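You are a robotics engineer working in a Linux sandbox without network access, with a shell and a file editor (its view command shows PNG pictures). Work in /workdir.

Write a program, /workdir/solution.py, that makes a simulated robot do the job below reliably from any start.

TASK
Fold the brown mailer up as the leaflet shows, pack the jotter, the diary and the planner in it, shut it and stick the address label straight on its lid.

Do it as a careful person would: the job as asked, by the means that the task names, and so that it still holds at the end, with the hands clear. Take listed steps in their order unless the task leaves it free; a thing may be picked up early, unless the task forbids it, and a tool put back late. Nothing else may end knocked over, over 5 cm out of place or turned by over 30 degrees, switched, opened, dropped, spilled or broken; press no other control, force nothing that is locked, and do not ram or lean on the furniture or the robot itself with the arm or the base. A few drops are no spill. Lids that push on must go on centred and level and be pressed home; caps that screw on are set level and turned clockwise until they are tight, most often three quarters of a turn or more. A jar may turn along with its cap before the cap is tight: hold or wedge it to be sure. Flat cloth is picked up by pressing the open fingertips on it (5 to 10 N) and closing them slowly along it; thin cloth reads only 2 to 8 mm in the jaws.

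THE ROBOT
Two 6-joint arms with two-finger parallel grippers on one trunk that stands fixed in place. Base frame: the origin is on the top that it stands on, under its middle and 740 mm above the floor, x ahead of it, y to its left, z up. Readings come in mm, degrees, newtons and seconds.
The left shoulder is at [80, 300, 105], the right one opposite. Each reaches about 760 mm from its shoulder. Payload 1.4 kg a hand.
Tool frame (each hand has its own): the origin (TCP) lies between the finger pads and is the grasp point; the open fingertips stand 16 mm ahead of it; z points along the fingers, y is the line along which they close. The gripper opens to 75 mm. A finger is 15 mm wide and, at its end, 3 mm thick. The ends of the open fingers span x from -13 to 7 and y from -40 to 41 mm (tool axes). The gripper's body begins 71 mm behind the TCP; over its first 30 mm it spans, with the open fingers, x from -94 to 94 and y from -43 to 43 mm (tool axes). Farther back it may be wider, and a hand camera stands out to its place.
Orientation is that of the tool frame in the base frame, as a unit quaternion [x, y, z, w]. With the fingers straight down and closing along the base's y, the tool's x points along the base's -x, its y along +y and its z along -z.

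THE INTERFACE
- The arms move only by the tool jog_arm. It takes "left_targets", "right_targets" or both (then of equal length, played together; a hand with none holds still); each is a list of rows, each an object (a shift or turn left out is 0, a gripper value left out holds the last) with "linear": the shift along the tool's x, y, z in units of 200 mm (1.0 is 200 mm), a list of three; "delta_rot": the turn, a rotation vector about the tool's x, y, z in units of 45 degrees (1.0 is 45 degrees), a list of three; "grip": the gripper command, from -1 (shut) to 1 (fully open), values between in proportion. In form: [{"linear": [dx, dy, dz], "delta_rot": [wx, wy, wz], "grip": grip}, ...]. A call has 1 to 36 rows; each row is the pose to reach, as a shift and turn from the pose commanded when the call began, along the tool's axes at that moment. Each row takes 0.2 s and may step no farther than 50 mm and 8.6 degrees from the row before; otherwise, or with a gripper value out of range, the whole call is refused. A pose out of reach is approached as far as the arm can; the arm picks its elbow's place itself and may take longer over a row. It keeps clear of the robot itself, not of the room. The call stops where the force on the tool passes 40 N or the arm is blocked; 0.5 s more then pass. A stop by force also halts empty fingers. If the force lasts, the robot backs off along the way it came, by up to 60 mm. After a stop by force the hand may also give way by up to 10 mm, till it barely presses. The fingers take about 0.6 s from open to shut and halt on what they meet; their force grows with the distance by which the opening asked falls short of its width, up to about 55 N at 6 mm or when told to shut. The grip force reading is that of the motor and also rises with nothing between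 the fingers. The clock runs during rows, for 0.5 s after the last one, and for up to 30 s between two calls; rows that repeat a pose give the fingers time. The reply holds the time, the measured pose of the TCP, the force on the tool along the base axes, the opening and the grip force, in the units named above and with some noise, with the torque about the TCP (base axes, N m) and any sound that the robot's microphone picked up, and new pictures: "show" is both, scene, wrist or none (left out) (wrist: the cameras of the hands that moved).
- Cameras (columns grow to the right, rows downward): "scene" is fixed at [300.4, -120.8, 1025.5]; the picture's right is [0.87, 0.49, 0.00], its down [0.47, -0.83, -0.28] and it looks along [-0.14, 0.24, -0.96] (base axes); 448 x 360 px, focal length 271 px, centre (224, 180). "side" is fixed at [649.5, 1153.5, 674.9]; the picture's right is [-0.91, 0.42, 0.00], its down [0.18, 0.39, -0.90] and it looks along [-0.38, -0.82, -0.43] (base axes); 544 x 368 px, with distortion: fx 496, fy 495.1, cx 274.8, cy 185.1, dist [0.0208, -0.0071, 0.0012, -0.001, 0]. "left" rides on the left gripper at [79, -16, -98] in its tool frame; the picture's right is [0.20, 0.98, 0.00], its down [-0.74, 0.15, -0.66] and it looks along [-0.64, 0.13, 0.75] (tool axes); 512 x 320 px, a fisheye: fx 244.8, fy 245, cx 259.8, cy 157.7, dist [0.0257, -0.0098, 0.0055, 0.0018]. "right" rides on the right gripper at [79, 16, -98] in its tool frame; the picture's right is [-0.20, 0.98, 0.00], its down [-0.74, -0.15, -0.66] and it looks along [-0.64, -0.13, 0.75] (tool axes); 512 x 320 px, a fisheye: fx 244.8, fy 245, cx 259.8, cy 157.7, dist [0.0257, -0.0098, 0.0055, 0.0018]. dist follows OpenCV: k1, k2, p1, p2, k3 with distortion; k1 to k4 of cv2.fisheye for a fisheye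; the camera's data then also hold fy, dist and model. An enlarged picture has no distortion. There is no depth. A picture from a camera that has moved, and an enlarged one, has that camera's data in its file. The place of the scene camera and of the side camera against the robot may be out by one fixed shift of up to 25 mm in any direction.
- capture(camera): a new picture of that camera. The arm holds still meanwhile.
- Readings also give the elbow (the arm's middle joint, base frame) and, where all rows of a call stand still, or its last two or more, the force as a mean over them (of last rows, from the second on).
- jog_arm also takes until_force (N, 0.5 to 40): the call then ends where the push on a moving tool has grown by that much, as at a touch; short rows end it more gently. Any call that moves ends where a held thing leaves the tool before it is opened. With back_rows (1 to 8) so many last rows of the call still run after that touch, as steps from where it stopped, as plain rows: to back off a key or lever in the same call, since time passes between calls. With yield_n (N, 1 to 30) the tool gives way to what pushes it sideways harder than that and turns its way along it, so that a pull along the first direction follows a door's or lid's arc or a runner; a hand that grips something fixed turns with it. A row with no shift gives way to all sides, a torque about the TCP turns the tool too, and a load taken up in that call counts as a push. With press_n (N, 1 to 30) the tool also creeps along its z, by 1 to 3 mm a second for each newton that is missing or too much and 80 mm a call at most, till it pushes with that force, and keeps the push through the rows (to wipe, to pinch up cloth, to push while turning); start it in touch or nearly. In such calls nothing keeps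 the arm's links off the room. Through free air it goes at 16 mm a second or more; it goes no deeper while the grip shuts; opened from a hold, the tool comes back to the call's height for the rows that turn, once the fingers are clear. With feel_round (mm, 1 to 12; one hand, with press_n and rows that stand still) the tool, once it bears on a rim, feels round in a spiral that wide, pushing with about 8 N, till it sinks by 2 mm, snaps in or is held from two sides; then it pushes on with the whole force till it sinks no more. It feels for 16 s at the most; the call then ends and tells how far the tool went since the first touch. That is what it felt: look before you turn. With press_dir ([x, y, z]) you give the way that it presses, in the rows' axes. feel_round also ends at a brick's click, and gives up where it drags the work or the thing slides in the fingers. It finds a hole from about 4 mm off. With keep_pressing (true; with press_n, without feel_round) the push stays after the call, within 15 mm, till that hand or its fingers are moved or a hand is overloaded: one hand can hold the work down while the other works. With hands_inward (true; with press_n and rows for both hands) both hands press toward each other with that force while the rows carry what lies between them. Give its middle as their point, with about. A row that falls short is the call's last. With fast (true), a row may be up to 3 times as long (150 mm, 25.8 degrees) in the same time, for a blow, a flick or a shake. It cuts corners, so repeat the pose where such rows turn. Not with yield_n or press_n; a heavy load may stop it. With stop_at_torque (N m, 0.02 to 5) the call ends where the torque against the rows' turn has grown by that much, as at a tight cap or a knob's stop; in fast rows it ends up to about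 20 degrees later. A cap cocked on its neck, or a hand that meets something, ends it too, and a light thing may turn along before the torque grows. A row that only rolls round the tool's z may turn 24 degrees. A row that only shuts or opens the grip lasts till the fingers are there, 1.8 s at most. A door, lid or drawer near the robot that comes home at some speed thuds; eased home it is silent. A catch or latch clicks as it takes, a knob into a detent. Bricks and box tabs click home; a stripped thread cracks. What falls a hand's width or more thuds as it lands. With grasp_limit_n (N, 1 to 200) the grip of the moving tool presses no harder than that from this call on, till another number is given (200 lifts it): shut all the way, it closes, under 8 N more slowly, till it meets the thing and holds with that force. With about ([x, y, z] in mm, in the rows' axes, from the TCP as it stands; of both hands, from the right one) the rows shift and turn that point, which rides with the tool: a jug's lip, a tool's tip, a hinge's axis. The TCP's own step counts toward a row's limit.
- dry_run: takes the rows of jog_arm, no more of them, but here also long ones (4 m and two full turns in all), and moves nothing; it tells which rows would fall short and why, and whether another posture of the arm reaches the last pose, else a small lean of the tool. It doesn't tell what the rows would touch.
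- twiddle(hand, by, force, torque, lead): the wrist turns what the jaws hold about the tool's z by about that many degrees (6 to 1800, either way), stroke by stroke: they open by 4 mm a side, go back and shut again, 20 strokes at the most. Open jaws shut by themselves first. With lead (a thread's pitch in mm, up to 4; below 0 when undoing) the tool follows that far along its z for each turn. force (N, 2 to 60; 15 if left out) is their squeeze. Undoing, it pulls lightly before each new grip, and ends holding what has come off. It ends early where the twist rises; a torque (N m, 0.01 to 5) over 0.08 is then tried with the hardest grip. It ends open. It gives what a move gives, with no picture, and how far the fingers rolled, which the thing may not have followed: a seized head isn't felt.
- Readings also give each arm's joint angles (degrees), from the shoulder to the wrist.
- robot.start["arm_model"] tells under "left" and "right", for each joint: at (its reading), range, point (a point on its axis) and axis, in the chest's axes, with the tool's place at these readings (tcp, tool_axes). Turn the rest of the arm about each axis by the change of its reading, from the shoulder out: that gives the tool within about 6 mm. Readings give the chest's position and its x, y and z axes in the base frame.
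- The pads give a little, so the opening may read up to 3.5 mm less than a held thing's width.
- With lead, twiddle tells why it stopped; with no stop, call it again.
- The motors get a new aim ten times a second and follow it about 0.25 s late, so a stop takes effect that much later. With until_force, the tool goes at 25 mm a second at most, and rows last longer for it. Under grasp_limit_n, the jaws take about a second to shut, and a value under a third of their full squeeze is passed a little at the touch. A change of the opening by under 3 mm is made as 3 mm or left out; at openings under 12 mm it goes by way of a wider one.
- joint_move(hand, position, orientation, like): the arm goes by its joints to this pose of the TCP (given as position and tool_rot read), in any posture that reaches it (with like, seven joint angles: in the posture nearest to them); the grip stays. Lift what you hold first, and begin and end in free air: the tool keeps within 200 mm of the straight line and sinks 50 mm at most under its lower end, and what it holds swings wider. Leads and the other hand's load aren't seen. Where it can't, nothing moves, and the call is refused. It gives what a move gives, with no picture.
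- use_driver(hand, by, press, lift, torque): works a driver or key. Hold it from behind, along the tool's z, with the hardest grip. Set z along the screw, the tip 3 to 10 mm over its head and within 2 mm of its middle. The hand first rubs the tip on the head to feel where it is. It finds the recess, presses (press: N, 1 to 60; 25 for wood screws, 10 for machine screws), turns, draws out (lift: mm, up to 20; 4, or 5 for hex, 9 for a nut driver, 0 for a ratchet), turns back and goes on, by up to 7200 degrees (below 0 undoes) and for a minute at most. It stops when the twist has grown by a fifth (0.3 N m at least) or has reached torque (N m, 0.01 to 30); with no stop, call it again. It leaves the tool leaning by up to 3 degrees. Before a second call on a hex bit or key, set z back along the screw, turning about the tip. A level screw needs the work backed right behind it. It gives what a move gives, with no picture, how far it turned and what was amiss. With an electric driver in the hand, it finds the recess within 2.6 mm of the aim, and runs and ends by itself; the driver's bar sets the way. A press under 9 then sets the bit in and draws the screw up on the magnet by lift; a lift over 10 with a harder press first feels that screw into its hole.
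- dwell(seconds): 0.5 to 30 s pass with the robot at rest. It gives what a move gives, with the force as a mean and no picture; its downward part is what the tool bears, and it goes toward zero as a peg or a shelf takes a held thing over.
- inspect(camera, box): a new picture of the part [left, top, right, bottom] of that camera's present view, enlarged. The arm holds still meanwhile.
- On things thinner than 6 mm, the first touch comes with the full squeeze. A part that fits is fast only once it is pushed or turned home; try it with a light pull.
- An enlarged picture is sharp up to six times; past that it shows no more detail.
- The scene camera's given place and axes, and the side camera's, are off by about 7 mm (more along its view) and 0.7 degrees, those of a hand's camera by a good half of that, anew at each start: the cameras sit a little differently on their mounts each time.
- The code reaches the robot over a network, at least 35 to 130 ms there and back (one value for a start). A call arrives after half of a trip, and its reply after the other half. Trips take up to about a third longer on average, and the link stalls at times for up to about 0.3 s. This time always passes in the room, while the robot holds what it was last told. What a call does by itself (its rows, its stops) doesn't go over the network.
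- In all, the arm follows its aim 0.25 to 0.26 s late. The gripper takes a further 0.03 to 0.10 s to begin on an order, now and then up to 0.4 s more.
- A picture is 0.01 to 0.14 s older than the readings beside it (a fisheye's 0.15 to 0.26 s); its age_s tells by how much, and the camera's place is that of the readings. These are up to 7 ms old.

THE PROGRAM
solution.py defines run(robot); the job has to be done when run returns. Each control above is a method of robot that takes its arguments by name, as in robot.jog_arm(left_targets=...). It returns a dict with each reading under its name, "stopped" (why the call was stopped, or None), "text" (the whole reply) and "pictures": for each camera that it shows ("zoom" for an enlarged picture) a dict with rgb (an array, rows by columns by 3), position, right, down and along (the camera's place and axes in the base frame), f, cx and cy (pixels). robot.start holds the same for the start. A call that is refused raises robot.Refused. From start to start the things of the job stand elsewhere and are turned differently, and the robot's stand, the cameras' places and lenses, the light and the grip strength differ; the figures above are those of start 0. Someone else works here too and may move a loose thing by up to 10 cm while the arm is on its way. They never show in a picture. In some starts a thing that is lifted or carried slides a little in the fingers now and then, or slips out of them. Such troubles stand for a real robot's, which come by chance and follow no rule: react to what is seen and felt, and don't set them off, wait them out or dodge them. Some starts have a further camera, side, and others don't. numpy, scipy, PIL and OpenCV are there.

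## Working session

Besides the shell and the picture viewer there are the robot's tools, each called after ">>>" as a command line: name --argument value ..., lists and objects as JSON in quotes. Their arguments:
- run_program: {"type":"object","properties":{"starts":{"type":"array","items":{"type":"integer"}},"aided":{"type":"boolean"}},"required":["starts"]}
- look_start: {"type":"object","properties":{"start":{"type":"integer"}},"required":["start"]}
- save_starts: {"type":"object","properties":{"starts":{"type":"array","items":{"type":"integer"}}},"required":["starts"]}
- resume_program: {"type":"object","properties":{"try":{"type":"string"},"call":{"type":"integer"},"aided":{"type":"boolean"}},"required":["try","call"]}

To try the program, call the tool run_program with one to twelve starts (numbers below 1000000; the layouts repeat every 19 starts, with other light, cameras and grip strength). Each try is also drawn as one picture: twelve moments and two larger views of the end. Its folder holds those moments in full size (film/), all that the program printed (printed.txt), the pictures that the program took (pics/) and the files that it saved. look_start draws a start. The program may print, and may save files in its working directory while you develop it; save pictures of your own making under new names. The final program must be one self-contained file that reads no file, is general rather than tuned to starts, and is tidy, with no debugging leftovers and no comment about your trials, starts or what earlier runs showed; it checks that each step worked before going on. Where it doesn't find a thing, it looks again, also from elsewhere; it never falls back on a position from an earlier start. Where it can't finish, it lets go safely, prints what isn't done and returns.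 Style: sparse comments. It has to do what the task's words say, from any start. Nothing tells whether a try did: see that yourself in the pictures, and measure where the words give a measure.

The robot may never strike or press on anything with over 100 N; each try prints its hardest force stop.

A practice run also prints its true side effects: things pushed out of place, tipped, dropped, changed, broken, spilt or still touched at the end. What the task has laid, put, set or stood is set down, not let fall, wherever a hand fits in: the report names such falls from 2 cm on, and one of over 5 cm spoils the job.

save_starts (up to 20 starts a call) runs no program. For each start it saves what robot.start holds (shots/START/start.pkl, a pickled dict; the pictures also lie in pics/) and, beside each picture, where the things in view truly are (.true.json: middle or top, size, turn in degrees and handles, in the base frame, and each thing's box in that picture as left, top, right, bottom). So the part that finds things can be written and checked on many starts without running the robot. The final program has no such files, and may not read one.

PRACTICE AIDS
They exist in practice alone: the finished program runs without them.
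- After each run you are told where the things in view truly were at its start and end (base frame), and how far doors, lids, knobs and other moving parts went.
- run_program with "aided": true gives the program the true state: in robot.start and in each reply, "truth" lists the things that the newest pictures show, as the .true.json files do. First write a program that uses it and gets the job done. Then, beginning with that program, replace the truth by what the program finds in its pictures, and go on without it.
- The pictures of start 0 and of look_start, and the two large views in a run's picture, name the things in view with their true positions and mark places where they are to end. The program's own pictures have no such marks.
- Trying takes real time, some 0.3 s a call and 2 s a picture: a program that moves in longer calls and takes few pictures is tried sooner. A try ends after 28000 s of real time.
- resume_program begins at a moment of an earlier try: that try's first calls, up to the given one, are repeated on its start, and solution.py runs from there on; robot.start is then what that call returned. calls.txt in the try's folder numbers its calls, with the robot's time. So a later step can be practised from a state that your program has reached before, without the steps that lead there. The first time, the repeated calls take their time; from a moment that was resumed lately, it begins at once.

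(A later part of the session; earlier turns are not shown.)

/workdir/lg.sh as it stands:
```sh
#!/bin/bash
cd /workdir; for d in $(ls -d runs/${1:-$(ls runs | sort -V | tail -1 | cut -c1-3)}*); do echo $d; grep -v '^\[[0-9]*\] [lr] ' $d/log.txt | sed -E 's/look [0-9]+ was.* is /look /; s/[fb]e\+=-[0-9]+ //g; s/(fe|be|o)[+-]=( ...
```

```bash
cd /workdir; ./lg.sh 059
```

```text
runs/059_start13
[0] #### stage 0 survey
[44] # calibration 16 [[-0.3, 1.0, 0.5, 2.7, 1.3, -1.7, 13.7, -1.9, -3.2, -0.2, -1.1, 1.8, -0.1, -2.8, -0.2, 0.1, 0.0], [-0.4, 1.0, -0.3, 0.9, -2.8, -6.6, 5.9, 1.6, -1.2, -0.1, -0.8, -5.9, 3.3, 2.4, 0.1, -0.5, -0.2]] 398.0
[45] # gauge (3,-1,0) 1 t0,0
[45] #### stage 1 clear_table
[50] # sight jotter 0.802553 [-2.5, 2.5] (-0,1,0) -1 t0,0
[62] # sight diary 0.8438325 [-2.5, 2.5] (-1,2,0) 1 t0,0
[74] # sight planner 0.81770456 [-1.5, 5.5] (1,0,0) -0 t0,0
[78] ! 175.9 [76, -149, 64] e [-274, 294, 0] 101 F [0, 2, 1] o 0.0 {'stopped': 'stopped in row 6 (right hand): the held thing left the tool; the commanded pose is now the'}
[83] # sight planner 0.4632547 [-1.5, -0.3] (-227,-225,0) -88 t0,0
[92] # sight planner 0.81428707 [-1.5, 7.0] (1,2,0) -0 t0,0
[94] ! 203.5 [65, -147, 65] e [2, 2, 1] 1 F [1, 1, 1] o 74.9 {'right hand out of re': "row 2 (row 2: the arm would meet the robot's body; short by 3.0 mm and 1.0 degrees)"}
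[95] ! 204.3 [65, -147, 65] e [2, 2, 1] 1 F [0, 1, 1] o 74.9 {'right hand out of re': "row 1 (row 1: the arm would meet the robot's body; short by 3.0 mm and 1.0 degrees)"}
[96] ! 205.2 [65, -147, 65] e [2, 2, 1] 1 F [2, 1, 0] o 74.9 {'right hand out of re': "row 1 (row 1: the arm would meet the robot's body; short by 3.0 mm and 1.0 degrees)"}
[97] ! 206.0 [65, -148, 65] e [2, 2, 46] 1 F [1, 1, 0] o 74.9 {'right hand out of re': "row 1 (row 1: the arm would meet the robot's body; short by 10.0 mm and 1.0 degrees)"}
[98] ! 206.8 [65, -148, 65] e [2, 2, 46] 1 F [0, 0, 0] o 74.9 {'right hand out of re': "row 1 (row 1: the arm would meet the robot's body; short by 19.0 mm and 1.0 degrees)"}
[99] ! 207.6 [65, -148, 65] e [2, 2, 46] 1 F [0, 1, 1] o 74.9 {'right hand out of re': "row 1 (row 1: the arm would meet the robot's body; short by 28.0 mm and 1.0 degrees)"}
[100] ! 208.4 [65, -148, 65] e [2, 2, 46] 1 F [2, 1, 2] o 74.9 {'right hand out of re': "row 1 (row 1: the arm would meet the robot's body; short by 37.0 mm and 1.0 degrees)"}
[101] ! 209.3 [65, -148, 65] e [1, 2, 46] 1 F [1, 2, 1] o 74.9 {'right hand out of re': "row 1 (row 1: the arm would meet the robot's body; short by 46.0 mm and 1.0 degrees)"}
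[102] ! 210.1 [64, -148, 65] e [1, 2, 46] 0 F [1, -2, -1] o 0.0 {'right hand out of re': "row 1 (row 1: the arm would meet the robot's body; short by 46.0 mm and 1.0 degrees)"}
[103] ! 211.4 [61, -139, 33] e [-3, 10, 14] 3 F [0, 2, 4] o 70.4 {'stopped': 'stopped in row 1 (right hand): the force on the tool passed its limit at 50 N (the reading'}
[111] # sight planner 0.80450743 [-1.5, 5.5] (1,1,0) -0 t0,0
[112] ! 229.1 [67, -150, 70] e [2, -1, 6] 0 F [2, 0, 8] o 74.9 {'right hand out of re': "row 2 (row 2: the arm would meet the robot's body; short by 5.0 mm and 0.0 degrees)"}
[113] ! 229.9 [66, -150, 70] e [2, -1, 6] 1 F [4, 3, 15] o 74.9 {'right hand out of re': "row 1 (row 1: the arm would meet the robot's body; short by 5.0 mm and 0.0 degrees)"}
[114] ! 230.8 [66, -150, 70] e [2, -1, 6] 1 F [4, 3, 14] o 74.9 {'right hand out of re': "row 1 (row 1: the arm would meet the robot's body; short by 6.0 mm and 1.0 degrees)"}
[115] ! 231.6 [66, -150, 70] e [2, -1, 6] 1 F [4, 4, 19] o 74.9 {'right hand out of re': "row 1 (row 1: the arm would meet the robot's body; short by 5.0 mm and 0.0 degrees)"}
[116] ! 232.4 [66, -150, 70] e [2, -1, 6] 1 F [4, 3, 19] o 74.9 {'right hand out of re': "row 1 (row 1: the arm would meet the robot's body; short by 5.0 mm and 1.0 degrees)"}
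[117] ! 233.2 [66, -150, 70] e [1, -1, 51] 1 F [4, 3, 19] o 74.9 {'right hand out of re': "row 1 (row 1: the arm would meet the robot's body; short by 15.0 mm and 1.0 degrees)"}
[118] ! 234.1 [66, -150, 70] e [1, -1, 51] 1 F [4, 4, 19] o 74.9 {'right hand out of re': "row 1 (row 1: the arm would meet the robot's body; short by 23.0 mm and 1.0 degrees)"}
[119] ! 235.0 [66, -150, 70] e [1, -1, 51] 1 F [4, 4, 18] o 74.9 {'right hand out of re': "row 1 (row 1: the arm would meet the robot's body; short by 33.0 mm and 1.0 degrees)"}
[120] ! 235.8 [66, -150, 70] e [1, -1, 51] 1 F [4, 3, 18] o 74.9 {'right hand out of re': "row 1 (row 1: the arm would meet the robot's body; short by 41.0 mm and 1.0 degrees)"}
[121] ! 236.7 [66, -150, 70] e [1, -1, 51] 1 F [4, 3, 18] o 74.9 {'right hand out of re': "row 1 (row 1: the arm would meet the robot's body; short by 25.0 mm and 0.0 degrees)"}
[122] ! 237.5 [66, -150, 70] e [1, -1, 51] 1 F [5, 4, 19] o 74.9 {'right hand out of re': "row 1 (row 1: the arm would meet the robot's body; short by 25.0 mm and 0.0 degrees)"}
[130] # sight planner 0.81055963 [-0.0, 7.0] (2,2,0) -0 t0,0
[131] ! 254.7 [66, -150, 70] e [3, -2, 6] 1 F [4, 2, 9] o 74.9 {'right hand out of re': "row 2 (row 2: the arm would meet the robot's body; short by 5.0 mm and 0.0 degrees)"}
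[134] ! 257.8 [61, -143, 45] e [-2, 6, 26] 1 F [1, 0, 1] o 74.9 {'right hand out of re': "row 2 (row 2: the arm would meet the robot's body; short by 3.0 mm and 0.0 degrees)"}
[135] ! 258.6 [61, -143, 45] e [-2, 6, 26] 1 F [0, 0, 0] o 74.9 {'right hand out of re': "row 1 (row 1: the arm would meet the robot's body; short by 11.0 mm and 2.0 degrees)"}
[136] ! 259.5 [61, -143, 45] e [-2, 6, 26] 1 F [1, -1, 2] o 74.9 {'right hand out of re': "row 1 (row 1: the arm would meet the robot's body; short by 19.0 mm and 2.0 degrees)"}
[137] ! 260.3 [61, -143, 45] e [-2, 5, 26] 1 F [1, -1, 1] o 74.9 {'right hand out of re': "row 1 (row 1: the arm would meet the robot's body; short by 27.0 mm and 2.0 degrees)"}
[138] ! 261.6 [60, -143, 45] e [-3, 5, 26] 2 F [1, -2, -1] o 0.0 {'right hand out of re': "row 1 (row 1: the arm would meet the robot's body; short by 28.0 mm and 2.0 degrees)"}
[139] ! 262.7 [57, -141, 33] e [-6, 7, 14] 3 F [-1, 0, 2] o 57.0 {'stopped': 'stopped in row 1 (right hand): the force on the tool passed its limit at 48 N (the reading'}
[147] # sight planner 0.81701815 [-1.5, 5.5] (1,1,0) -0 t0,0
[149] ! 281.6 [61, -145, 52] e [0, 1, 33] 0 F [2, 2, 2] o 74.9 {'right hand out of re': "row 2 (row 2: the arm would meet the robot's body; short by 7.0 mm and 0.0 degrees)"}
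[150] ! 282.4 [61, -145, 52] e [0, 1, 33] 0 F [-2, 2, 1] o 74.9 {'right hand out of re': "row 1 (row 1: the arm would meet the robot's body; short by 15.0 mm and 0.0 degrees)"}
[151] ! 283.2 [61, -145, 52] e [0, 1, 33] 0 F [2, 1, 1] o 74.9 {'right hand out of re': "row 1 (row 1: the arm would meet the robot's body; short by 23.0 mm and 0.0 degrees)"}
[152] ! 284.1 [61, -145, 52] e [0, 1, 33] 0 F [0, 2, 1] o 74.9 {'right hand out of re': "row 1 (row 1: the arm would meet the robot's body; short by 32.0 mm and 0.0 degrees)"}
[153] ! 285.4 [61, -146, 52] e [-1, 1, 33] 0 F [-1, 1, 0] o 0.0 {'right hand out of re': "row 1 (row 1: the arm would meet the robot's body; short by 32.0 mm and 0.0 degrees)"}
[154] ! 286.5 [58, -145, 29] e [-4, 1, 10] 1 F [1, -1, -3] o 52.8 {'stopped': 'stopped in row 1 (right hand): the force on the tool passed its limit at 52 N (the reading'}
[155] # Traceback (most recent call last):
  File "solution.py", line 1772, in run
    step(*args)
    ~~~~^^^^^^^
  File "solution.py", line 1071, in clear_table
    self.park(name)
    ~~~~~~~~~^^^^^^
  File "solution.py", line 1065, in park
    raise Trouble(f'the {name} cannot be moved')
<run_path>.Trouble: the planner cannot be moved

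runs/059_start8
[0] #### stage 0 survey
[41] # calibration 16 [[-0.6, 1.3, 0.2, 2.1, 0.2, 1.4, 12.2, 5.4, -6.6, -0.2, -1.6, 4.1, -0.1, -0.7, -0.4, -0.3, -0.5], [-0.3, 0.6, -0.2, -0.1, -1.9, -2.2, 3.9, 4.9, -0.8, -0.4, -0.6, 2.9, 1.4, 6.8, -0.3, 0.2, -0.0]] 349.0
[42] # gauge (2,6,0) 0 t0,0
[42] #### stage 1 clear_table
[47] # sight jotter 0.67001367 [-70.3, 9.2] (0,2,0) 178 t0,0
[49] # sight jotter 0.8464972 [-4.0, -1.0] (-4,1,0) -0 t0,0
[61] # sight diary 0.8679894 [-1.5, 3.0] (-1,2,0) 2 t0,0
[72] # sight planner 0.78108597 [-5.5, 1.5] (-1,-1,0) -1 t0,0
[74] ! 161.3 [20, -157, 26] e [0, -2, 7] 0 F [-2, 1, 1] o 75.0 {'right hand out of re': "row 5 (row 5: the arm would meet the robot's body; short by 7.0 mm and 0.0 degrees)"}
[76] ! 164.5 [42, -151, 61] e [-259, 296, -3] 51 F [-6, 2, -5] o 53.1 {'right hand out of re': "row 6 (row 6: the arm would meet the robot's body; short by 10.0 mm and 1.0 degrees)"}
[77] ! 165.3 [42, -151, 61] e [-259, 296, -3] 51 F [-4, 2, -4] o 53.1 {'right hand out of re': "row 1 (row 1: the arm would meet the robot's body; short by 40.0 mm and 5.0 degrees)"}
[78] ! 166.1 [42, -151, 61] e [-259, 296, -3] 51 F [-5, 2, -4] o 53.1 {'right hand out of re': "row 1 (row 1: the arm would meet the robot's body; short by 23.0 mm and 3.0 degrees)"}
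[79] ! 166.8 [42, -151, 61] e [-259, 296, -3] 51 F [-4, 1, -4] o 53.1 {'right hand out of re': "row 1 (row 1: the arm would meet the robot's body; short by 25.0 mm and 3.0 degrees)"}
[80] ! 167.6 [42, -151, 61] e [-259, 296, -3] 51 F [-3, 1, -4] o 53.1 {'right hand out of re': "row 1 (row 1: the arm would meet the robot's body; short by 26.0 mm and 3.0 degrees)"}
[81] ! 168.4 [42, -151, 61] e [-259, 296, -3] 51 F [-4, 2, -4] o 53.1 {'right hand out of re': "row 1 (row 1: the arm would meet the robot's body; short by 26.0 mm and 3.0 degrees)"}
[82] ! 169.1 [42, -151, 61] e [0, 0, 42] 0 F [-4, 2, -4] o 53.1 {'right hand out of re': "row 1 (row 1: the arm would meet the robot's body; short by 8.0 mm and 0.0 degrees)"}
[83] ! 169.9 [42, -151, 60] e [1, 0, 41] 0 F [-4, 0, -4] o 53.1 {'right hand out of re': "row 1 (row 1: the arm would meet the robot's body; short by 16.0 mm and 0.0 degrees)"}
[84] ! 170.6 [43, -150, 60] e [1, 1, 41] 0 F [-4, -1, -6] o 53.1 {'right hand out of re': "row 1 (row 1: the arm would meet the robot's body; short by 27.0 mm and 0.0 degrees)"}
[85] ! 171.4 [43, -150, 60] e [1, 1, 41] 0 F [-3, 2, -3] o 53.1 {'right hand out of re': "row 1 (row 1: the arm would meet the robot's body; short by 32.0 mm and 0.0 degrees)"}
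[86] ! 172.1 [43, -150, 60] e [1, 1, 41] 0 F [-3, 1, -2] o 53.1 {'right hand out of re': "row 1 (row 1: the arm would meet the robot's body; short by 42.0 mm and 0.0 degrees)"}
[87] ! 172.9 [51, -157, 62] e [9, -6, 43] 3 F [0, -1, -1] o 75.0 {'right hand out of re': "row 1 (row 1: the arm would meet the robot's body; short by 41.0 mm and 0.0 degrees)"}
[95] # sight planner 0.7726126 [-6.5, 1.5] (-0,-3,0) -0 t0,0
[97] ! 205.7 [51, -155, 43] e [0, 0, 24] 0 F [0, 3, 1] o 75.0 {'right hand out of re': "row 3 (row 3: the arm would meet the robot's body; short by 6.0 mm and 0.0 degrees)"}
[100] ! 209.9 [62, -153, 63] e [-239, 270, -1] 135 F [-1, -1, -2] o 53.1 {'right hand out of re': "row 5 (row 5: the arm would meet the robot's body; short by 10.0 mm and 5.0 degrees)"}
[101] ! 210.6 [62, -153, 63] e [-239, 270, -1] 135 F [0, 0, 0] o 53.1 {'right hand out of re': "row 1 (row 1: the arm would meet the robot's body; short by 11.0 mm and 6.0 degrees)"}
[102] ! 211.4 [62, -153, 63] e [-239, 270, -1] 135 F [1, 0, -1] o 53.1 {'right hand out of re': "row 1 (row 1: the arm would meet the robot's body; short by 11.0 mm and 6.0 degrees)"}
[103] ! 212.2 [62, -153, 63] e [-239, 270, -1] 135 F [0, 0, -2] o 53.1 {'right hand out of re': "row 1 (row 1: the arm would meet the robot's body; short by 11.0 mm and 6.0 degrees)"}
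[104] ! 212.9 [62, -153, 63] e [-239, 270, -1] 135 F [-2, 3, 1] o 53.1 {'right hand out of re': "row 1 (row 1: the arm would meet the robot's body; short by 11.0 mm and 6.0 degrees)"}
[105] ! 213.7 [62, -153, 63] e [-239, 270, -1] 135 F [0, 1, 1] o 53.1 {'right hand out of re': "row 1 (row 1: the arm would meet the robot's body; short by 11.0 mm and 6.0 degrees)"}
[106] ! 214.4 [62, -153, 63] e [0, 0, 44] 0 F [1, 1, 1] o 53.1 {'right hand out of re': "row 1 (row 1: the arm would meet the robot's body; short by 9.0 mm and 0.0 degrees)"}
[107] ! 215.2 [62, -153, 63] e [0, 0, 44] 0 F [0, 1, 1] o 53.1 {'right hand out of re': "row 1 (row 1: the arm would meet the robot's body; short by 16.0 mm and 0.0 degrees)"}
[108] ! 215.9 [63, -152, 61] e [1, 0, 42] 0 F [-1, 2, 1] o 53.1 {'right hand out of re': "row 1 (row 1: the arm would meet the robot's body; short by 25.0 mm and 0.0 degrees)"}
[109] ! 216.7 [63, -152, 61] e [1, 0, 42] 0 F [0, 2, 1] o 53.1 {'right hand out of re': "row 1 (row 1: the arm would meet the robot's body; short by 35.0 mm and 0.0 degrees)"}
[110] ! 217.5 [63, -152, 61] e [1, 0, 42] 0 F [0, 2, 0] o 53.1 {'right hand out of re': "row 1 (row 1: the arm would meet the robot's body; short by 42.0 mm and 0.0 degrees)"}
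[111] ! 218.7 [63, -155, 61] e [1, -2, 42] 1 F [0, 0, 0] o 75.0 {'right hand out of re': "row 1 (row 1: the arm would meet the robot's body; short by 44.0 mm and 0.0 degrees)"}
[120] # sight planner 0.7531527 [-5.5, -1.0] (1,-2,0) -0 t0,0
[122] ! 257.6 [62, -151, 40] e [-1, -2, 21] 1 F [0, 3, 1] o 75.0 {'right hand out of re': "row 3 (row 3: the arm would meet the robot's body; short by 6.0 mm and 0.0 degrees)"}
[132] #### stage 2 slide_blank
[133] # look (194,192,0) 8 t0,-0 
[141] # look (154,204,0) -19 t0,-0 
[142] ! 319.4 [145, 206, 53] e [5, -3, 2] 3 F [0, 0, -2] o 75.0 {'left hand out of rea': "row 36 (row 36: the arm would meet the robot's body; short by 5.0 mm and 1.0 degrees)"}
[143] ! 320.1 [144, 206, 53] e [4, -3, 2] 2 F [1, -1, 1] o 75.0 {'left hand out of rea': "row 1 (row 1: the arm would meet the robot's body; short by 4.0 mm and 2.0 degrees)"}
[144] ! 320.9 [144, 206, 53] e [4, -3, 2] 2 F [2, 0, 0] o 75.0 {'left hand out of rea': "row 1 (row 1: the arm would meet the robot's body; short by 6.0 mm and 2.0 degrees)"}
[145] ! 321.7 [144, 206, 53] e [4, -3, 2] 2 F [1, -1, 1] o 75.0 {'left hand out of rea': "row 1 (row 1: the arm would meet the robot's body; short by 6.0 mm and 2.0 degrees)"}
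[146] ! 322.4 [144, 206, 53] e [4, -3, 2] 2 F [1, -1, 0] o 75.0 {'left hand out of rea': "row 1 (row 1: the arm would meet the robot's body; short by 6.0 mm and 2.0 degrees)"}
[147] ! 323.2 [144, 206, 53] e [4, -3, 2] 2 F [0, -2, 1] o 75.0 {'left hand out of rea': "row 1 (row 1: the arm would meet the robot's body; short by 6.0 mm and 2.0 degrees)"}
[148] ! 323.9 [144, 206, 53] e [4, -3, 2] 2 F [1, -1, 0] o 75.0 {'left hand out of rea': "row 1 (row 1: the arm would meet the robot's body; short by 6.0 mm and 2.0 degrees)"}
[149] ! 324.7 [144, 206, 53] e [4, -3, 32] 2 F [1, -1, 0] o 75.0 {'left hand out of rea': "row 1 (row 1: the arm would meet the robot's body; short by 13.0 mm and 2.0 degrees)"}
[150] ! 325.4 [144, 206, 53] e [4, -3, 32] 2 F [1, 0, 0] o 75.0 {'left hand out of rea': "row 1 (row 1: the arm would meet the robot's body; short by 22.0 mm and 2.0 degrees)"}
[151] ! 326.2 [144, 206, 53] e [4, -3, 32] 2 F [1, -2, 0] o 75.0 {'left hand out of rea': "row 1 (row 1: the arm would meet the robot's body; short by 34.0 mm and 2.0 degrees)"}
[152] ! 327.0 [144, 206, 53] e [-124, 51, 33] 2 F [1, -1, 0] o 75.0 {'left hand out of rea': "row 1 (row 1: the arm would meet the robot's body; short by 33.0 mm and 2.0 degrees)"}
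[153] ! 327.7 [144, 206, 53] e [-124, 51, 33] 2 F [1, -1, 0] o 75.0 {'left hand out of rea': "row 1 (row 1: the arm would meet the robot's body; short by 33.0 mm and 2.0 degrees)"}
< truncated lines 114-244 >
...'s body; short by 22.0 mm and 0.0 degrees)"}
[295] ! 437.9 [140, 207, 58] e [0, -1, 37] 0 F [1, 1, 0] o 75.0 {'left hand out of rea': "row 1 (row 1: the arm would meet the robot's body; short by 29.0 mm and 0.0 degrees)"}
[296] ! 438.7 [140, 207, 58] e [0, -1, 37] 0 F [0, 1, 0] o 75.0 {'left hand out of rea': "row 1 (row 1: the arm would meet the robot's body; short by 36.0 mm and 0.0 degrees)"}
[297] ! 439.4 [140, 207, 58] e [-128, 53, 37] 0 F [0, 0, 0] o 75.0 {'left hand out of rea': "row 1 (row 1: the arm would meet the robot's body; short by 37.0 mm and 0.0 degrees)"}
[298] ! 440.2 [140, 207, 57] e [-128, 53, 37] 0 F [0, 1, 1] o 75.0 {'left hand out of rea': "row 1 (row 1: the arm would meet the robot's body; short by 37.0 mm and 0.0 degrees)"}
[299] ! 441.0 [140, 207, 57] e [-128, 53, 37] 0 F [0, 1, 2] o 75.0 {'left hand out of rea': "row 1 (row 1: the arm would meet the robot's body; short by 37.0 mm and 0.0 degrees)"}
[300] ! 441.7 [140, 207, 57] e [-128, 53, 37] 0 F [-1, 0, 0] o 75.0 {'left hand out of rea': "row 1 (row 1: the arm would meet the robot's body; short by 37.0 mm and 0.0 degrees)"}
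[301] ! 442.5 [140, 207, 57] e [-128, 53, 37] 0 F [1, 1, 0] o 75.0 {'left hand out of rea': "row 1 (row 1: the arm would meet the robot's body; short by 37.0 mm and 0.0 degrees)"}
[302] ! 443.3 [141, 207, 50] e [-127, 53, 30] 0 F [-1, 0, 1] o 75.0 {'left hand out of rea': "row 1 (row 1: the arm would meet the robot's body; short by 30.0 mm and 0.0 degrees)"}
[304] # look (154,204,0) -19 t0,0 
[305] ! 445.7 [140, 208, 59] e [0, -1, 8] 0 F [1, 2, -1] o 75.0 {'left hand out of rea': "row 3 (row 3: the arm would meet the robot's body; short by 3.0 mm and 0.0 degrees)"}
[306] ! 446.4 [140, 208, 59] e [0, -1, 8] 0 F [1, 1, 0] o 75.0 {'left hand out of rea': "row 1 (row 1: the arm would meet the robot's body; short by 9.0 mm and 0.0 degrees)"}
[307] ! 447.2 [140, 208, 59] e [0, -1, 8] 0 F [1, 2, -1] o 75.0 {'left hand out of rea': "row 1 (row 1: the arm would meet the robot's body; short by 8.0 mm and 0.0 degrees)"}
[308] ! 447.9 [140, 208, 59] e [0, -1, 8] 0 F [0, 1, 0] o 75.0 {'left hand out of rea': "row 1 (row 1: the arm would meet the robot's body; short by 8.0 mm and 0.0 degrees)"}
[309] ! 448.7 [140, 208, 59] e [0, -1, 8] 0 F [1, 0, 0] o 75.0 {'left hand out of rea': "row 1 (row 1: the arm would meet the robot's body; short by 8.0 mm and 0.0 degrees)"}
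[310] ! 449.5 [140, 208, 59] e [0, -1, 8] 0 F [0, 1, -1] o 75.0 {'left hand out of rea': "row 1 (row 1: the arm would meet the robot's body; short by 8.0 mm and 0.0 degrees)"}
[311] ! 450.2 [140, 208, 59] e [0, -1, 38] 0 F [-1, 0, 0] o 75.0 {'left hand out of rea': "row 1 (row 1: the arm would meet the robot's body; short by 16.0 mm and 0.0 degrees)"}
[312] ! 451.0 [140, 208, 59] e [0, -1, 38] 0 F [0, 1, 0] o 75.0 {'left hand out of rea': "row 1 (row 1: the arm would meet the robot's body; short by 23.0 mm and 0.0 degrees)"}
[313] ! 451.7 [140, 208, 59] e [0, -1, 38] 0 F [0, 1, 0] o 75.0 {'left hand out of rea': "row 1 (row 1: the arm would meet the robot's body; short by 31.0 mm and 0.0 degrees)"}
[314] ! 452.5 [140, 208, 59] e [0, -1, 38] 0 F [0, 0, 0] o 75.0 {'left hand out of rea': "row 1 (row 1: the arm would meet the robot's body; short by 39.0 mm and 0.0 degrees)"}
[315] ! 453.2 [140, 208, 59] e [-128, 53, 39] 0 F [1, 1, 0] o 75.0 {'left hand out of rea': "row 1 (row 1: the arm would meet the robot's body; short by 38.0 mm and 0.0 degrees)"}
[316] ! 454.0 [140, 208, 59] e [-128, 53, 39] 0 F [0, 0, 0] o 75.0 {'left hand out of rea': "row 1 (row 1: the arm would meet the robot's body; short by 38.0 mm and 0.0 degrees)"}
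[317] ! 454.8 [140, 208, 59] e [-128, 53, 39] 0 F [0, 1, 1] o 75.0 {'left hand out of rea': "row 1 (row 1: the arm would meet the robot's body; short by 38.0 mm and 0.0 degrees)"}
[318] ! 455.5 [140, 208, 59] e [-128, 53, 39] 0 F [0, 0, 0] o 75.0 {'left hand out of rea': "row 1 (row 1: the arm would meet the robot's body; short by 38.0 mm and 0.0 degrees)"}
[319] ! 456.3 [140, 208, 59] e [-128, 53, 39] 0 F [0, 2, 0] o 75.0 {'left hand out of rea': "row 1 (row 1: the arm would meet the robot's body; short by 38.0 mm and 0.0 degrees)"}
[320] ! 457.0 [141, 208, 51] e [-127, 53, 31] 0 F [-1, 0, -1] o 75.0 {'left hand out of rea': "row 1 (row 1: the arm would meet the robot's body; short by 31.0 mm and 0.0 degrees)"}
[322] # look (154,204,0) -19 t0,0 
[323] ! 459.6 [141, 209, 60] e [1, 1, 9] 0 F [-1, -2, 1] o 75.0 {'left hand out of rea': "row 4 (row 4: the arm would meet the robot's body; short by 9.0 mm and 0.0 degrees)"}
[324] ! 460.4 [141, 209, 59] e [1, 0, 8] 0 F [0, 0, 0] o 75.0 {'left hand out of rea': "row 1 (row 1: the arm would meet the robot's body; short by 8.0 mm and 0.0 degrees)"}
[325] ! 461.1 [141, 209, 59] e [1, 0, 8] 0 F [0, 0, 0] o 75.0 {'left hand out of rea': "row 1 (row 1: the arm would meet the robot's body; short by 8.0 mm and 0.0 degrees)"}
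[326] ! 461.9 [141, 209, 59] e [1, 0, 8] 0 F [0, 0, 1] o 75.0 {'left hand out of rea': "row 1 (row 1: the arm would meet the robot's body; short by 9.0 mm and 0.0 degrees)"}
[327] ! 462.7 [141, 209, 59] e [1, 0, 8] 0 F [0, 1, 0] o 75.0 {'left hand out of rea': "row 1 (row 1: the arm would meet the robot's body; short by 8.0 mm and 0.0 degrees)"}
[328] ! 463.4 [141, 209, 59] e [1, 0, 38] 0 F [0, 0, 1] o 75.0 {'left hand out of rea': "row 1 (row 1: the arm would meet the robot's body; short by 17.0 mm and 0.0 degrees)"}
[329] ! 464.2 [141, 209, 59] e [1, 0, 38] 0 F [0, 0, 0] o 75.0 {'left hand out of rea': "row 1 (row 1: the arm would meet the robot's body; short by 24.0 mm and 0.0 degrees)"}
[330] ! 464.9 [141, 209, 59] e [1, 0, 38] 0 F [0, 0, 0] o 75.0 {'left hand out of rea': "row 1 (row 1: the arm would meet the robot's body; short by 29.0 mm and 0.0 degrees)"}
[331] ! 465.7 [141, 209, 59] e [1, 0, 38] 0 F [0, 1, 0] o 75.0 {'left hand out of rea': "row 1 (row 1: the arm would meet the robot's body; short by 37.0 mm and 0.0 degrees)"}
[332] ! 466.4 [141, 209, 59] e [-127, 54, 39] 0 F [0, 0, 0] o 75.0 {'left hand out of rea': "row 1 (row 1: the arm would meet the robot's body; short by 38.0 mm and 0.0 degrees)"}
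[333] ! 467.2 [141, 209, 59] e [-127, 54, 39] 0 F [-1, 1, 0] o 75.0 {'left hand out of rea': "row 1 (row 1: the arm would meet the robot's body; short by 38.0 mm and 0.0 degrees)"}
[334] ! 468.0 [141, 209, 59] e [-127, 54, 39] 0 F [0, 0, 0] o 75.0 {'left hand out of rea': "row 1 (row 1: the arm would meet the robot's body; short by 38.0 mm and 0.0 degrees)"}
[335] ! 468.7 [141, 209, 59] e [-127, 54, 39] 0 F [0, 0, 1] o 75.0 {'left hand out of rea': "row 1 (row 1: the arm would meet the robot's body; short by 38.0 mm and 0.0 degrees)"}
[336] ! 469.5 [141, 209, 59] e [-127, 54, 39] 0 F [-1, 0, 0] o 75.0 {'left hand out of rea': "row 1 (row 1: the arm would meet the robot's body; short by 38.0 mm and 0.0 degrees)"}
[337] ! 470.3 [142, 208, 50] e [-126, 54, 30] 0 F [-1, 0, 0] o 75.0 {'left hand out of rea': "row 1 (row 1: the arm would meet the robot's body; short by 31.0 mm and 0.0 degrees)"}
[339] # look (154,204,1) -19 t-0,-0 
[340] ! 472.9 [140, 207, 59] e [0, -1, 8] 0 F [1, 0, 0] o 75.0 {'left hand out of rea': "row 4 (row 4: the arm would meet the robot's body; short by 8.0 mm and 0.0 degrees)"}
[341] ! 473.6 [140, 207, 59] e [0, -1, 8] 0 F [0, 1, 1] o 75.0 {'left hand out of rea': "row 1 (row 1: the arm would meet the robot's body; short by 9.0 mm and 0.0 degrees)"}
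[342] ! 474.4 [140, 207, 59] e [0, -1, 8] 0 F [1, 0, 1] o 75.0 {'left hand out of rea': "row 1 (row 1: the arm would meet the robot's body; short by 9.0 mm and 0.0 degrees)"}
[343] ! 475.1 [140, 207, 59] e [0, -1, 8] 0 F [0, 0, 1] o 75.0 {'left hand out of rea': "row 1 (row 1: the arm would meet the robot's body; short by 8.0 mm and 0.0 degrees)"}
[344] ! 475.9 [140, 207, 59] e [0, -1, 8] 0 F [1, 1, 0] o 75.0 {'left hand out of rea': "row 1 (row 1: the arm would meet the robot's body; short by 8.0 mm and 0.0 degrees)"}
[345] ! 476.6 [140, 207, 59] e [0, -1, 38] 0 F [2, 0, 1] o 75.0 {'left hand out of rea': "row 1 (row 1: the arm would meet the robot's body; short by 16.0 mm and 0.0 degrees)"}
[346] ! 477.4 [140, 207, 59] e [0, -1, 38] 0 F [0, 0, 1] o 75.0 {'left hand out of rea': "row 1 (row 1: the arm would meet the robot's body; short by 22.0 mm and 0.0 degrees)"}
[347] ! 478.1 [140, 207, 58] e [0, -1, 38] 0 F [1, 1, 1] o 75.0 {'left hand out of rea': "row 1 (row 1: the arm would meet the robot's body; short by 32.0 mm and 0.0 degrees)"}
[348] ! 478.9 [140, 207, 58] e [0, -1, 38] 0 F [0, 1, 1] o 75.0 {'left hand out of rea': "row 1 (row 1: the arm would meet the robot's body; short by 38.0 mm and 0.0 degrees)"}
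[349] ! 479.7 [140, 207, 58] e [-128, 53, 38] 0 F [1, 1, 1] o 75.0 {'left hand out of rea': "row 1 (row 1: the arm would meet the robot's body; short by 38.0 mm and 0.0 degrees)"}
[350] ! 480.4 [140, 207, 58] e [-128, 53, 38] 0 F [1, 1, 1] o 75.0 {'left hand out of rea': "row 1 (row 1: the arm would meet the robot's body; short by 38.0 mm and 0.0 degrees)"}
[351] ! 481.2 [140, 208, 58] e [-128, 53, 38] 0 F [0, 1, 1] o 75.0 {'left hand out of rea': "row 1 (row 1: the arm would meet the robot's body; short by 38.0 mm and 0.0 degrees)"}
[352] ! 481.9 [140, 208, 58] e [-128, 53, 38] 0 F [0, 1, 0] o 75.0 {'left hand out of rea': "row 1 (row 1: the arm would meet the robot's body; short by 38.0 mm and 0.0 degrees)"}
[353] ! 482.7 [140, 208, 58] e [-128, 53, 38] 0 F [0, 1, 0] o 75.0 {'left hand out of rea': "row 1 (row 1: the arm would meet the robot's body; short by 38.0 mm and 0.0 degrees)"}
[354] ! 483.5 [141, 207, 50] e [-127, 53, 30] 0 F [0, -1, 2] o 75.0 {'left hand out of rea': "row 1 (row 1: the arm would meet the robot's body; short by 31.0 mm and 0.0 degrees)"}
[356] # look (154,204,1) -19 t-0,-0 
[358] ! 486.6 [141, 208, 53] e [1, 0, 3] 0 F [0, 0, 2] o 75.0 {'left hand out of rea': "row 1 (row 1: the arm would meet the robot's body; short by 3.0 mm and 0.0 degrees)"}
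[359] ! 487.4 [141, 208, 53] e [1, 0, 3] 0 F [0, 0, 1] o 75.0 {'left hand out of rea': "row 1 (row 1: the arm would meet the robot's body; short by 4.0 mm and 0.0 degrees)"}
[361] ! 489.1 [141, 209, 53] e [1, 0, 33] 0 F [0, 0, 1] o 75.0 {'left hand out of rea': "row 1 (row 1: the arm would meet the robot's body; short by 8.0 mm and 0.0 degrees)"}
[362] ! 489.9 [141, 209, 53] e [1, 0, 33] 0 F [-1, 0, 1] o 75.0 {'left hand out of rea': "row 1 (row 1: the arm would meet the robot's body; short by 17.0 mm and 0.0 degrees)"}
[363] ! 490.6 [141, 209, 53] e [1, 0, 33] 0 F [-1, 0, 0] o 75.0 {'left hand out of rea': "row 1 (row 1: the arm would meet the robot's body; short by 26.0 mm and 0.0 degrees)"}
[364] ! 491.4 [141, 209, 53] e [1, 0, 33] 0 F [-1, 0, 1] o 75.0 {'left hand out of rea': "row 1 (row 1: the arm would meet the robot's body; short by 34.0 mm and 0.0 degrees)"}
[365] ! 492.1 [141, 209, 53] e [-127, 54, 33] 0 F [0, 1, 0] o 75.0 {'left hand out of rea': "row 1 (row 1: the arm would meet the robot's body; short by 33.0 mm and 0.0 degrees)"}
[366] ! 492.9 [141, 209, 53] e [-127, 54, 33] 0 F [-1, 1, 1] o 75.0 {'left hand out of rea': "row 1 (row 1: the arm would meet the robot's body; short by 33.0 mm and 0.0 degrees)"}
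[367] ! 493.6 [141, 209, 53] e [-127, 54, 33] 0 F [0, 0, 1] o 75.0 {'left hand out of rea': "row 1 (row 1: the arm would meet the robot's body; short by 33.0 mm and 0.0 degrees)"}
[368] ! 494.4 [141, 209, 53] e [-127, 54, 33] 0 F [-1, 1, 1] o 75.0 {'left hand out of rea': "row 1 (row 1: the arm would meet the robot's body; short by 33.0 mm and 0.0 degrees)"}
[369] ! 495.2 [141, 209, 53] e [-127, 54, 33] 0 F [2, 0, 0] o 75.0 {'left hand out of rea': "row 1 (row 1: the arm would meet the robot's body; short by 33.0 mm and 0.0 degrees)"}
[370] ! 495.9 [141, 209, 53] e [-127, 54, 33] 0 F [0, 0, -1] o 75.0 {'left hand out of rea': "row 1 (row 1: the arm would meet the robot's body; short by 33.0 mm and 0.0 degrees)"}
[372] # look (154,204,1) -19 t-0,-0 
[373] ! 498.5 [140, 208, 59] e [0, -1, 9] 0 F [0, 0, 1] o 75.0 {'left hand out of rea': "row 4 (row 4: the arm would meet the robot's body; short by 8.0 mm and 0.0 degrees)"}
[374] ! 499.3 [140, 208, 59] e [0, -1, 9] 0 F [1, 0, 1] o 75.0 {'left hand out of rea': "row 1 (row 1: the arm would meet the robot's body; short by 9.0 mm and 0.0 degrees)"}
[375] ! 500.1 [140, 208, 59] e [0, -1, 9] 0 F [1, -1, 1] o 75.0 {'left hand out of rea': "row 1 (row 1: the arm would meet the robot's body; short by 9.0 mm and 0.0 degrees)"}
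[376] ! 500.8 [140, 208, 59] e [0, -1, 9] 0 F [1, 0, 1] o 75.0 {'left hand out of rea': "row 1 (row 1: the arm would meet the robot's body; short by 9.0 mm and 0.0 degrees)"}
[377] ! 501.6 [140, 208, 59] e [0, -1, 9] 0 F [0, 1, 0] o 75.0 {'left hand out of rea': "row 1 (row 1: the arm would meet the robot's body; short by 8.0 mm and 0.0 degrees)"}
[378] ! 502.3 [140, 208, 59] e [0, -1, 39] 0 F [0, 0, 1] o 75.0 {'left hand out of rea': "row 1 (row 1: the arm would meet the robot's body; short by 17.0 mm and 0.0 degrees)"}
[379] ! 503.1 [140, 208, 59] e [0, 0, 39] 0 F [0, 0, 0] o 75.0 {'left hand out of rea': "row 1 (row 1: the arm would meet the robot's body; short by 24.0 mm and 0.0 degrees)"}
[380] ! 503.8 [140, 208, 59] e [0, 0, 39] 0 F [1, 0, 1] o 75.0 {'left hand out of rea': "row 1 (row 1: the arm would meet the robot's body; short by 31.0 mm and 0.0 degrees)"}
[381] ! 504.6 [140, 208, 59] e [0, 0, 39] 0 F [0, 1, 1] o 75.0 {'left hand out of rea': "row 1 (row 1: the arm would meet the robot's body; short by 43.0 mm and 0.0 degrees)"}
[382] ! 505.4 [140, 208, 59] e [-128, 54, 39] 0 F [0, 0, 0] o 75.0 {'left hand out of rea': "row 1 (row 1: the arm would meet the robot's body; short by 39.0 mm and 0.0 degrees)"}
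[383] ! 506.1 [140, 208, 59] e [-128, 54, 39] 0 F [0, 0, 0] o 75.0 {'left hand out of rea': "row 1 (row 1: the arm would meet the robot's body; short by 39.0 mm and 0.0 degrees)"}
[384] ! 506.9 [140, 208, 59] e [-128, 54, 39] 0 F [0, 0, 0] o 75.0 {'left hand out of rea': "row 1 (row 1: the arm would meet the robot's body; short by 39.0 mm and 0.0 degrees)"}
[385] ! 507.6 [140, 208, 59] e [-128, 54, 39] 0 F [1, 0, 0] o 75.0 {'left hand out of rea': "row 1 (row 1: the arm would meet the robot's body; short by 39.0 mm and 0.0 degrees)"}
[386] ! 508.4 [140, 208, 59] e [-128, 54, 39] 0 F [0, -1, 0] o 75.0 {'left hand out of rea': "row 1 (row 1: the arm would meet the robot's body; short by 39.0 mm and 0.0 degrees)"}
[387] ! 509.1 [141, 208, 51] e [-127, 53, 31] 0 F [0, -2, 2] o 75.0 {'left hand out of rea': "row 1 (row 1: the arm would meet the robot's body; short by 32.0 mm and 0.0 degrees)"}
[388] # Traceback (most recent call last):
  File "solution.py", line 1772, in run
    step(*args)
    ~~~~^^^^^^^
  File "solution.py", line 1106, in slide_blank
    raise Trouble('the blank does not follow the fingers')
<run_path>.Trouble: the blank does not follow the fingers
```

```bash
cd /workdir && ls && wc -l src/*.py
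```

```text
__pycache__
d1.py
d2.py
d2lib.py
d3.py
d4.py
d5.py
design.py
devlib.py
dz.py
exp
last.sh
lg.sh
mk.py
mk0.sh
mk1.sh
mont.py
old
pics
runs
shots
solution.py
src
srch.py
start0
t_adj.py
t_cal.py
t_cal2.py
t_cal3.py
t_cal4.py
t_cal5.py
t_cal6.py
t_col.py
t_fit.py
t_grip.py
t_ik.py
t_kin.py
t_rect.py
t_route.py
t_vp.py
v
  190 src/arm.py
  224 src/arm0.py
  105 src/base.py
   57 src/camera.py
   73 src/clear.py
   46 src/dev.py
   38 src/dev1.py
  141 src/dev2.py
   90 src/eyes.py
  128 src/fit.py
  726 src/job.py
   62 src/kin.py
   91 src/mailer.py
   68 src/match.py
    1 src/model.py
   43 src/oldkin.py
   55 src/solids.py
 2138 total
```

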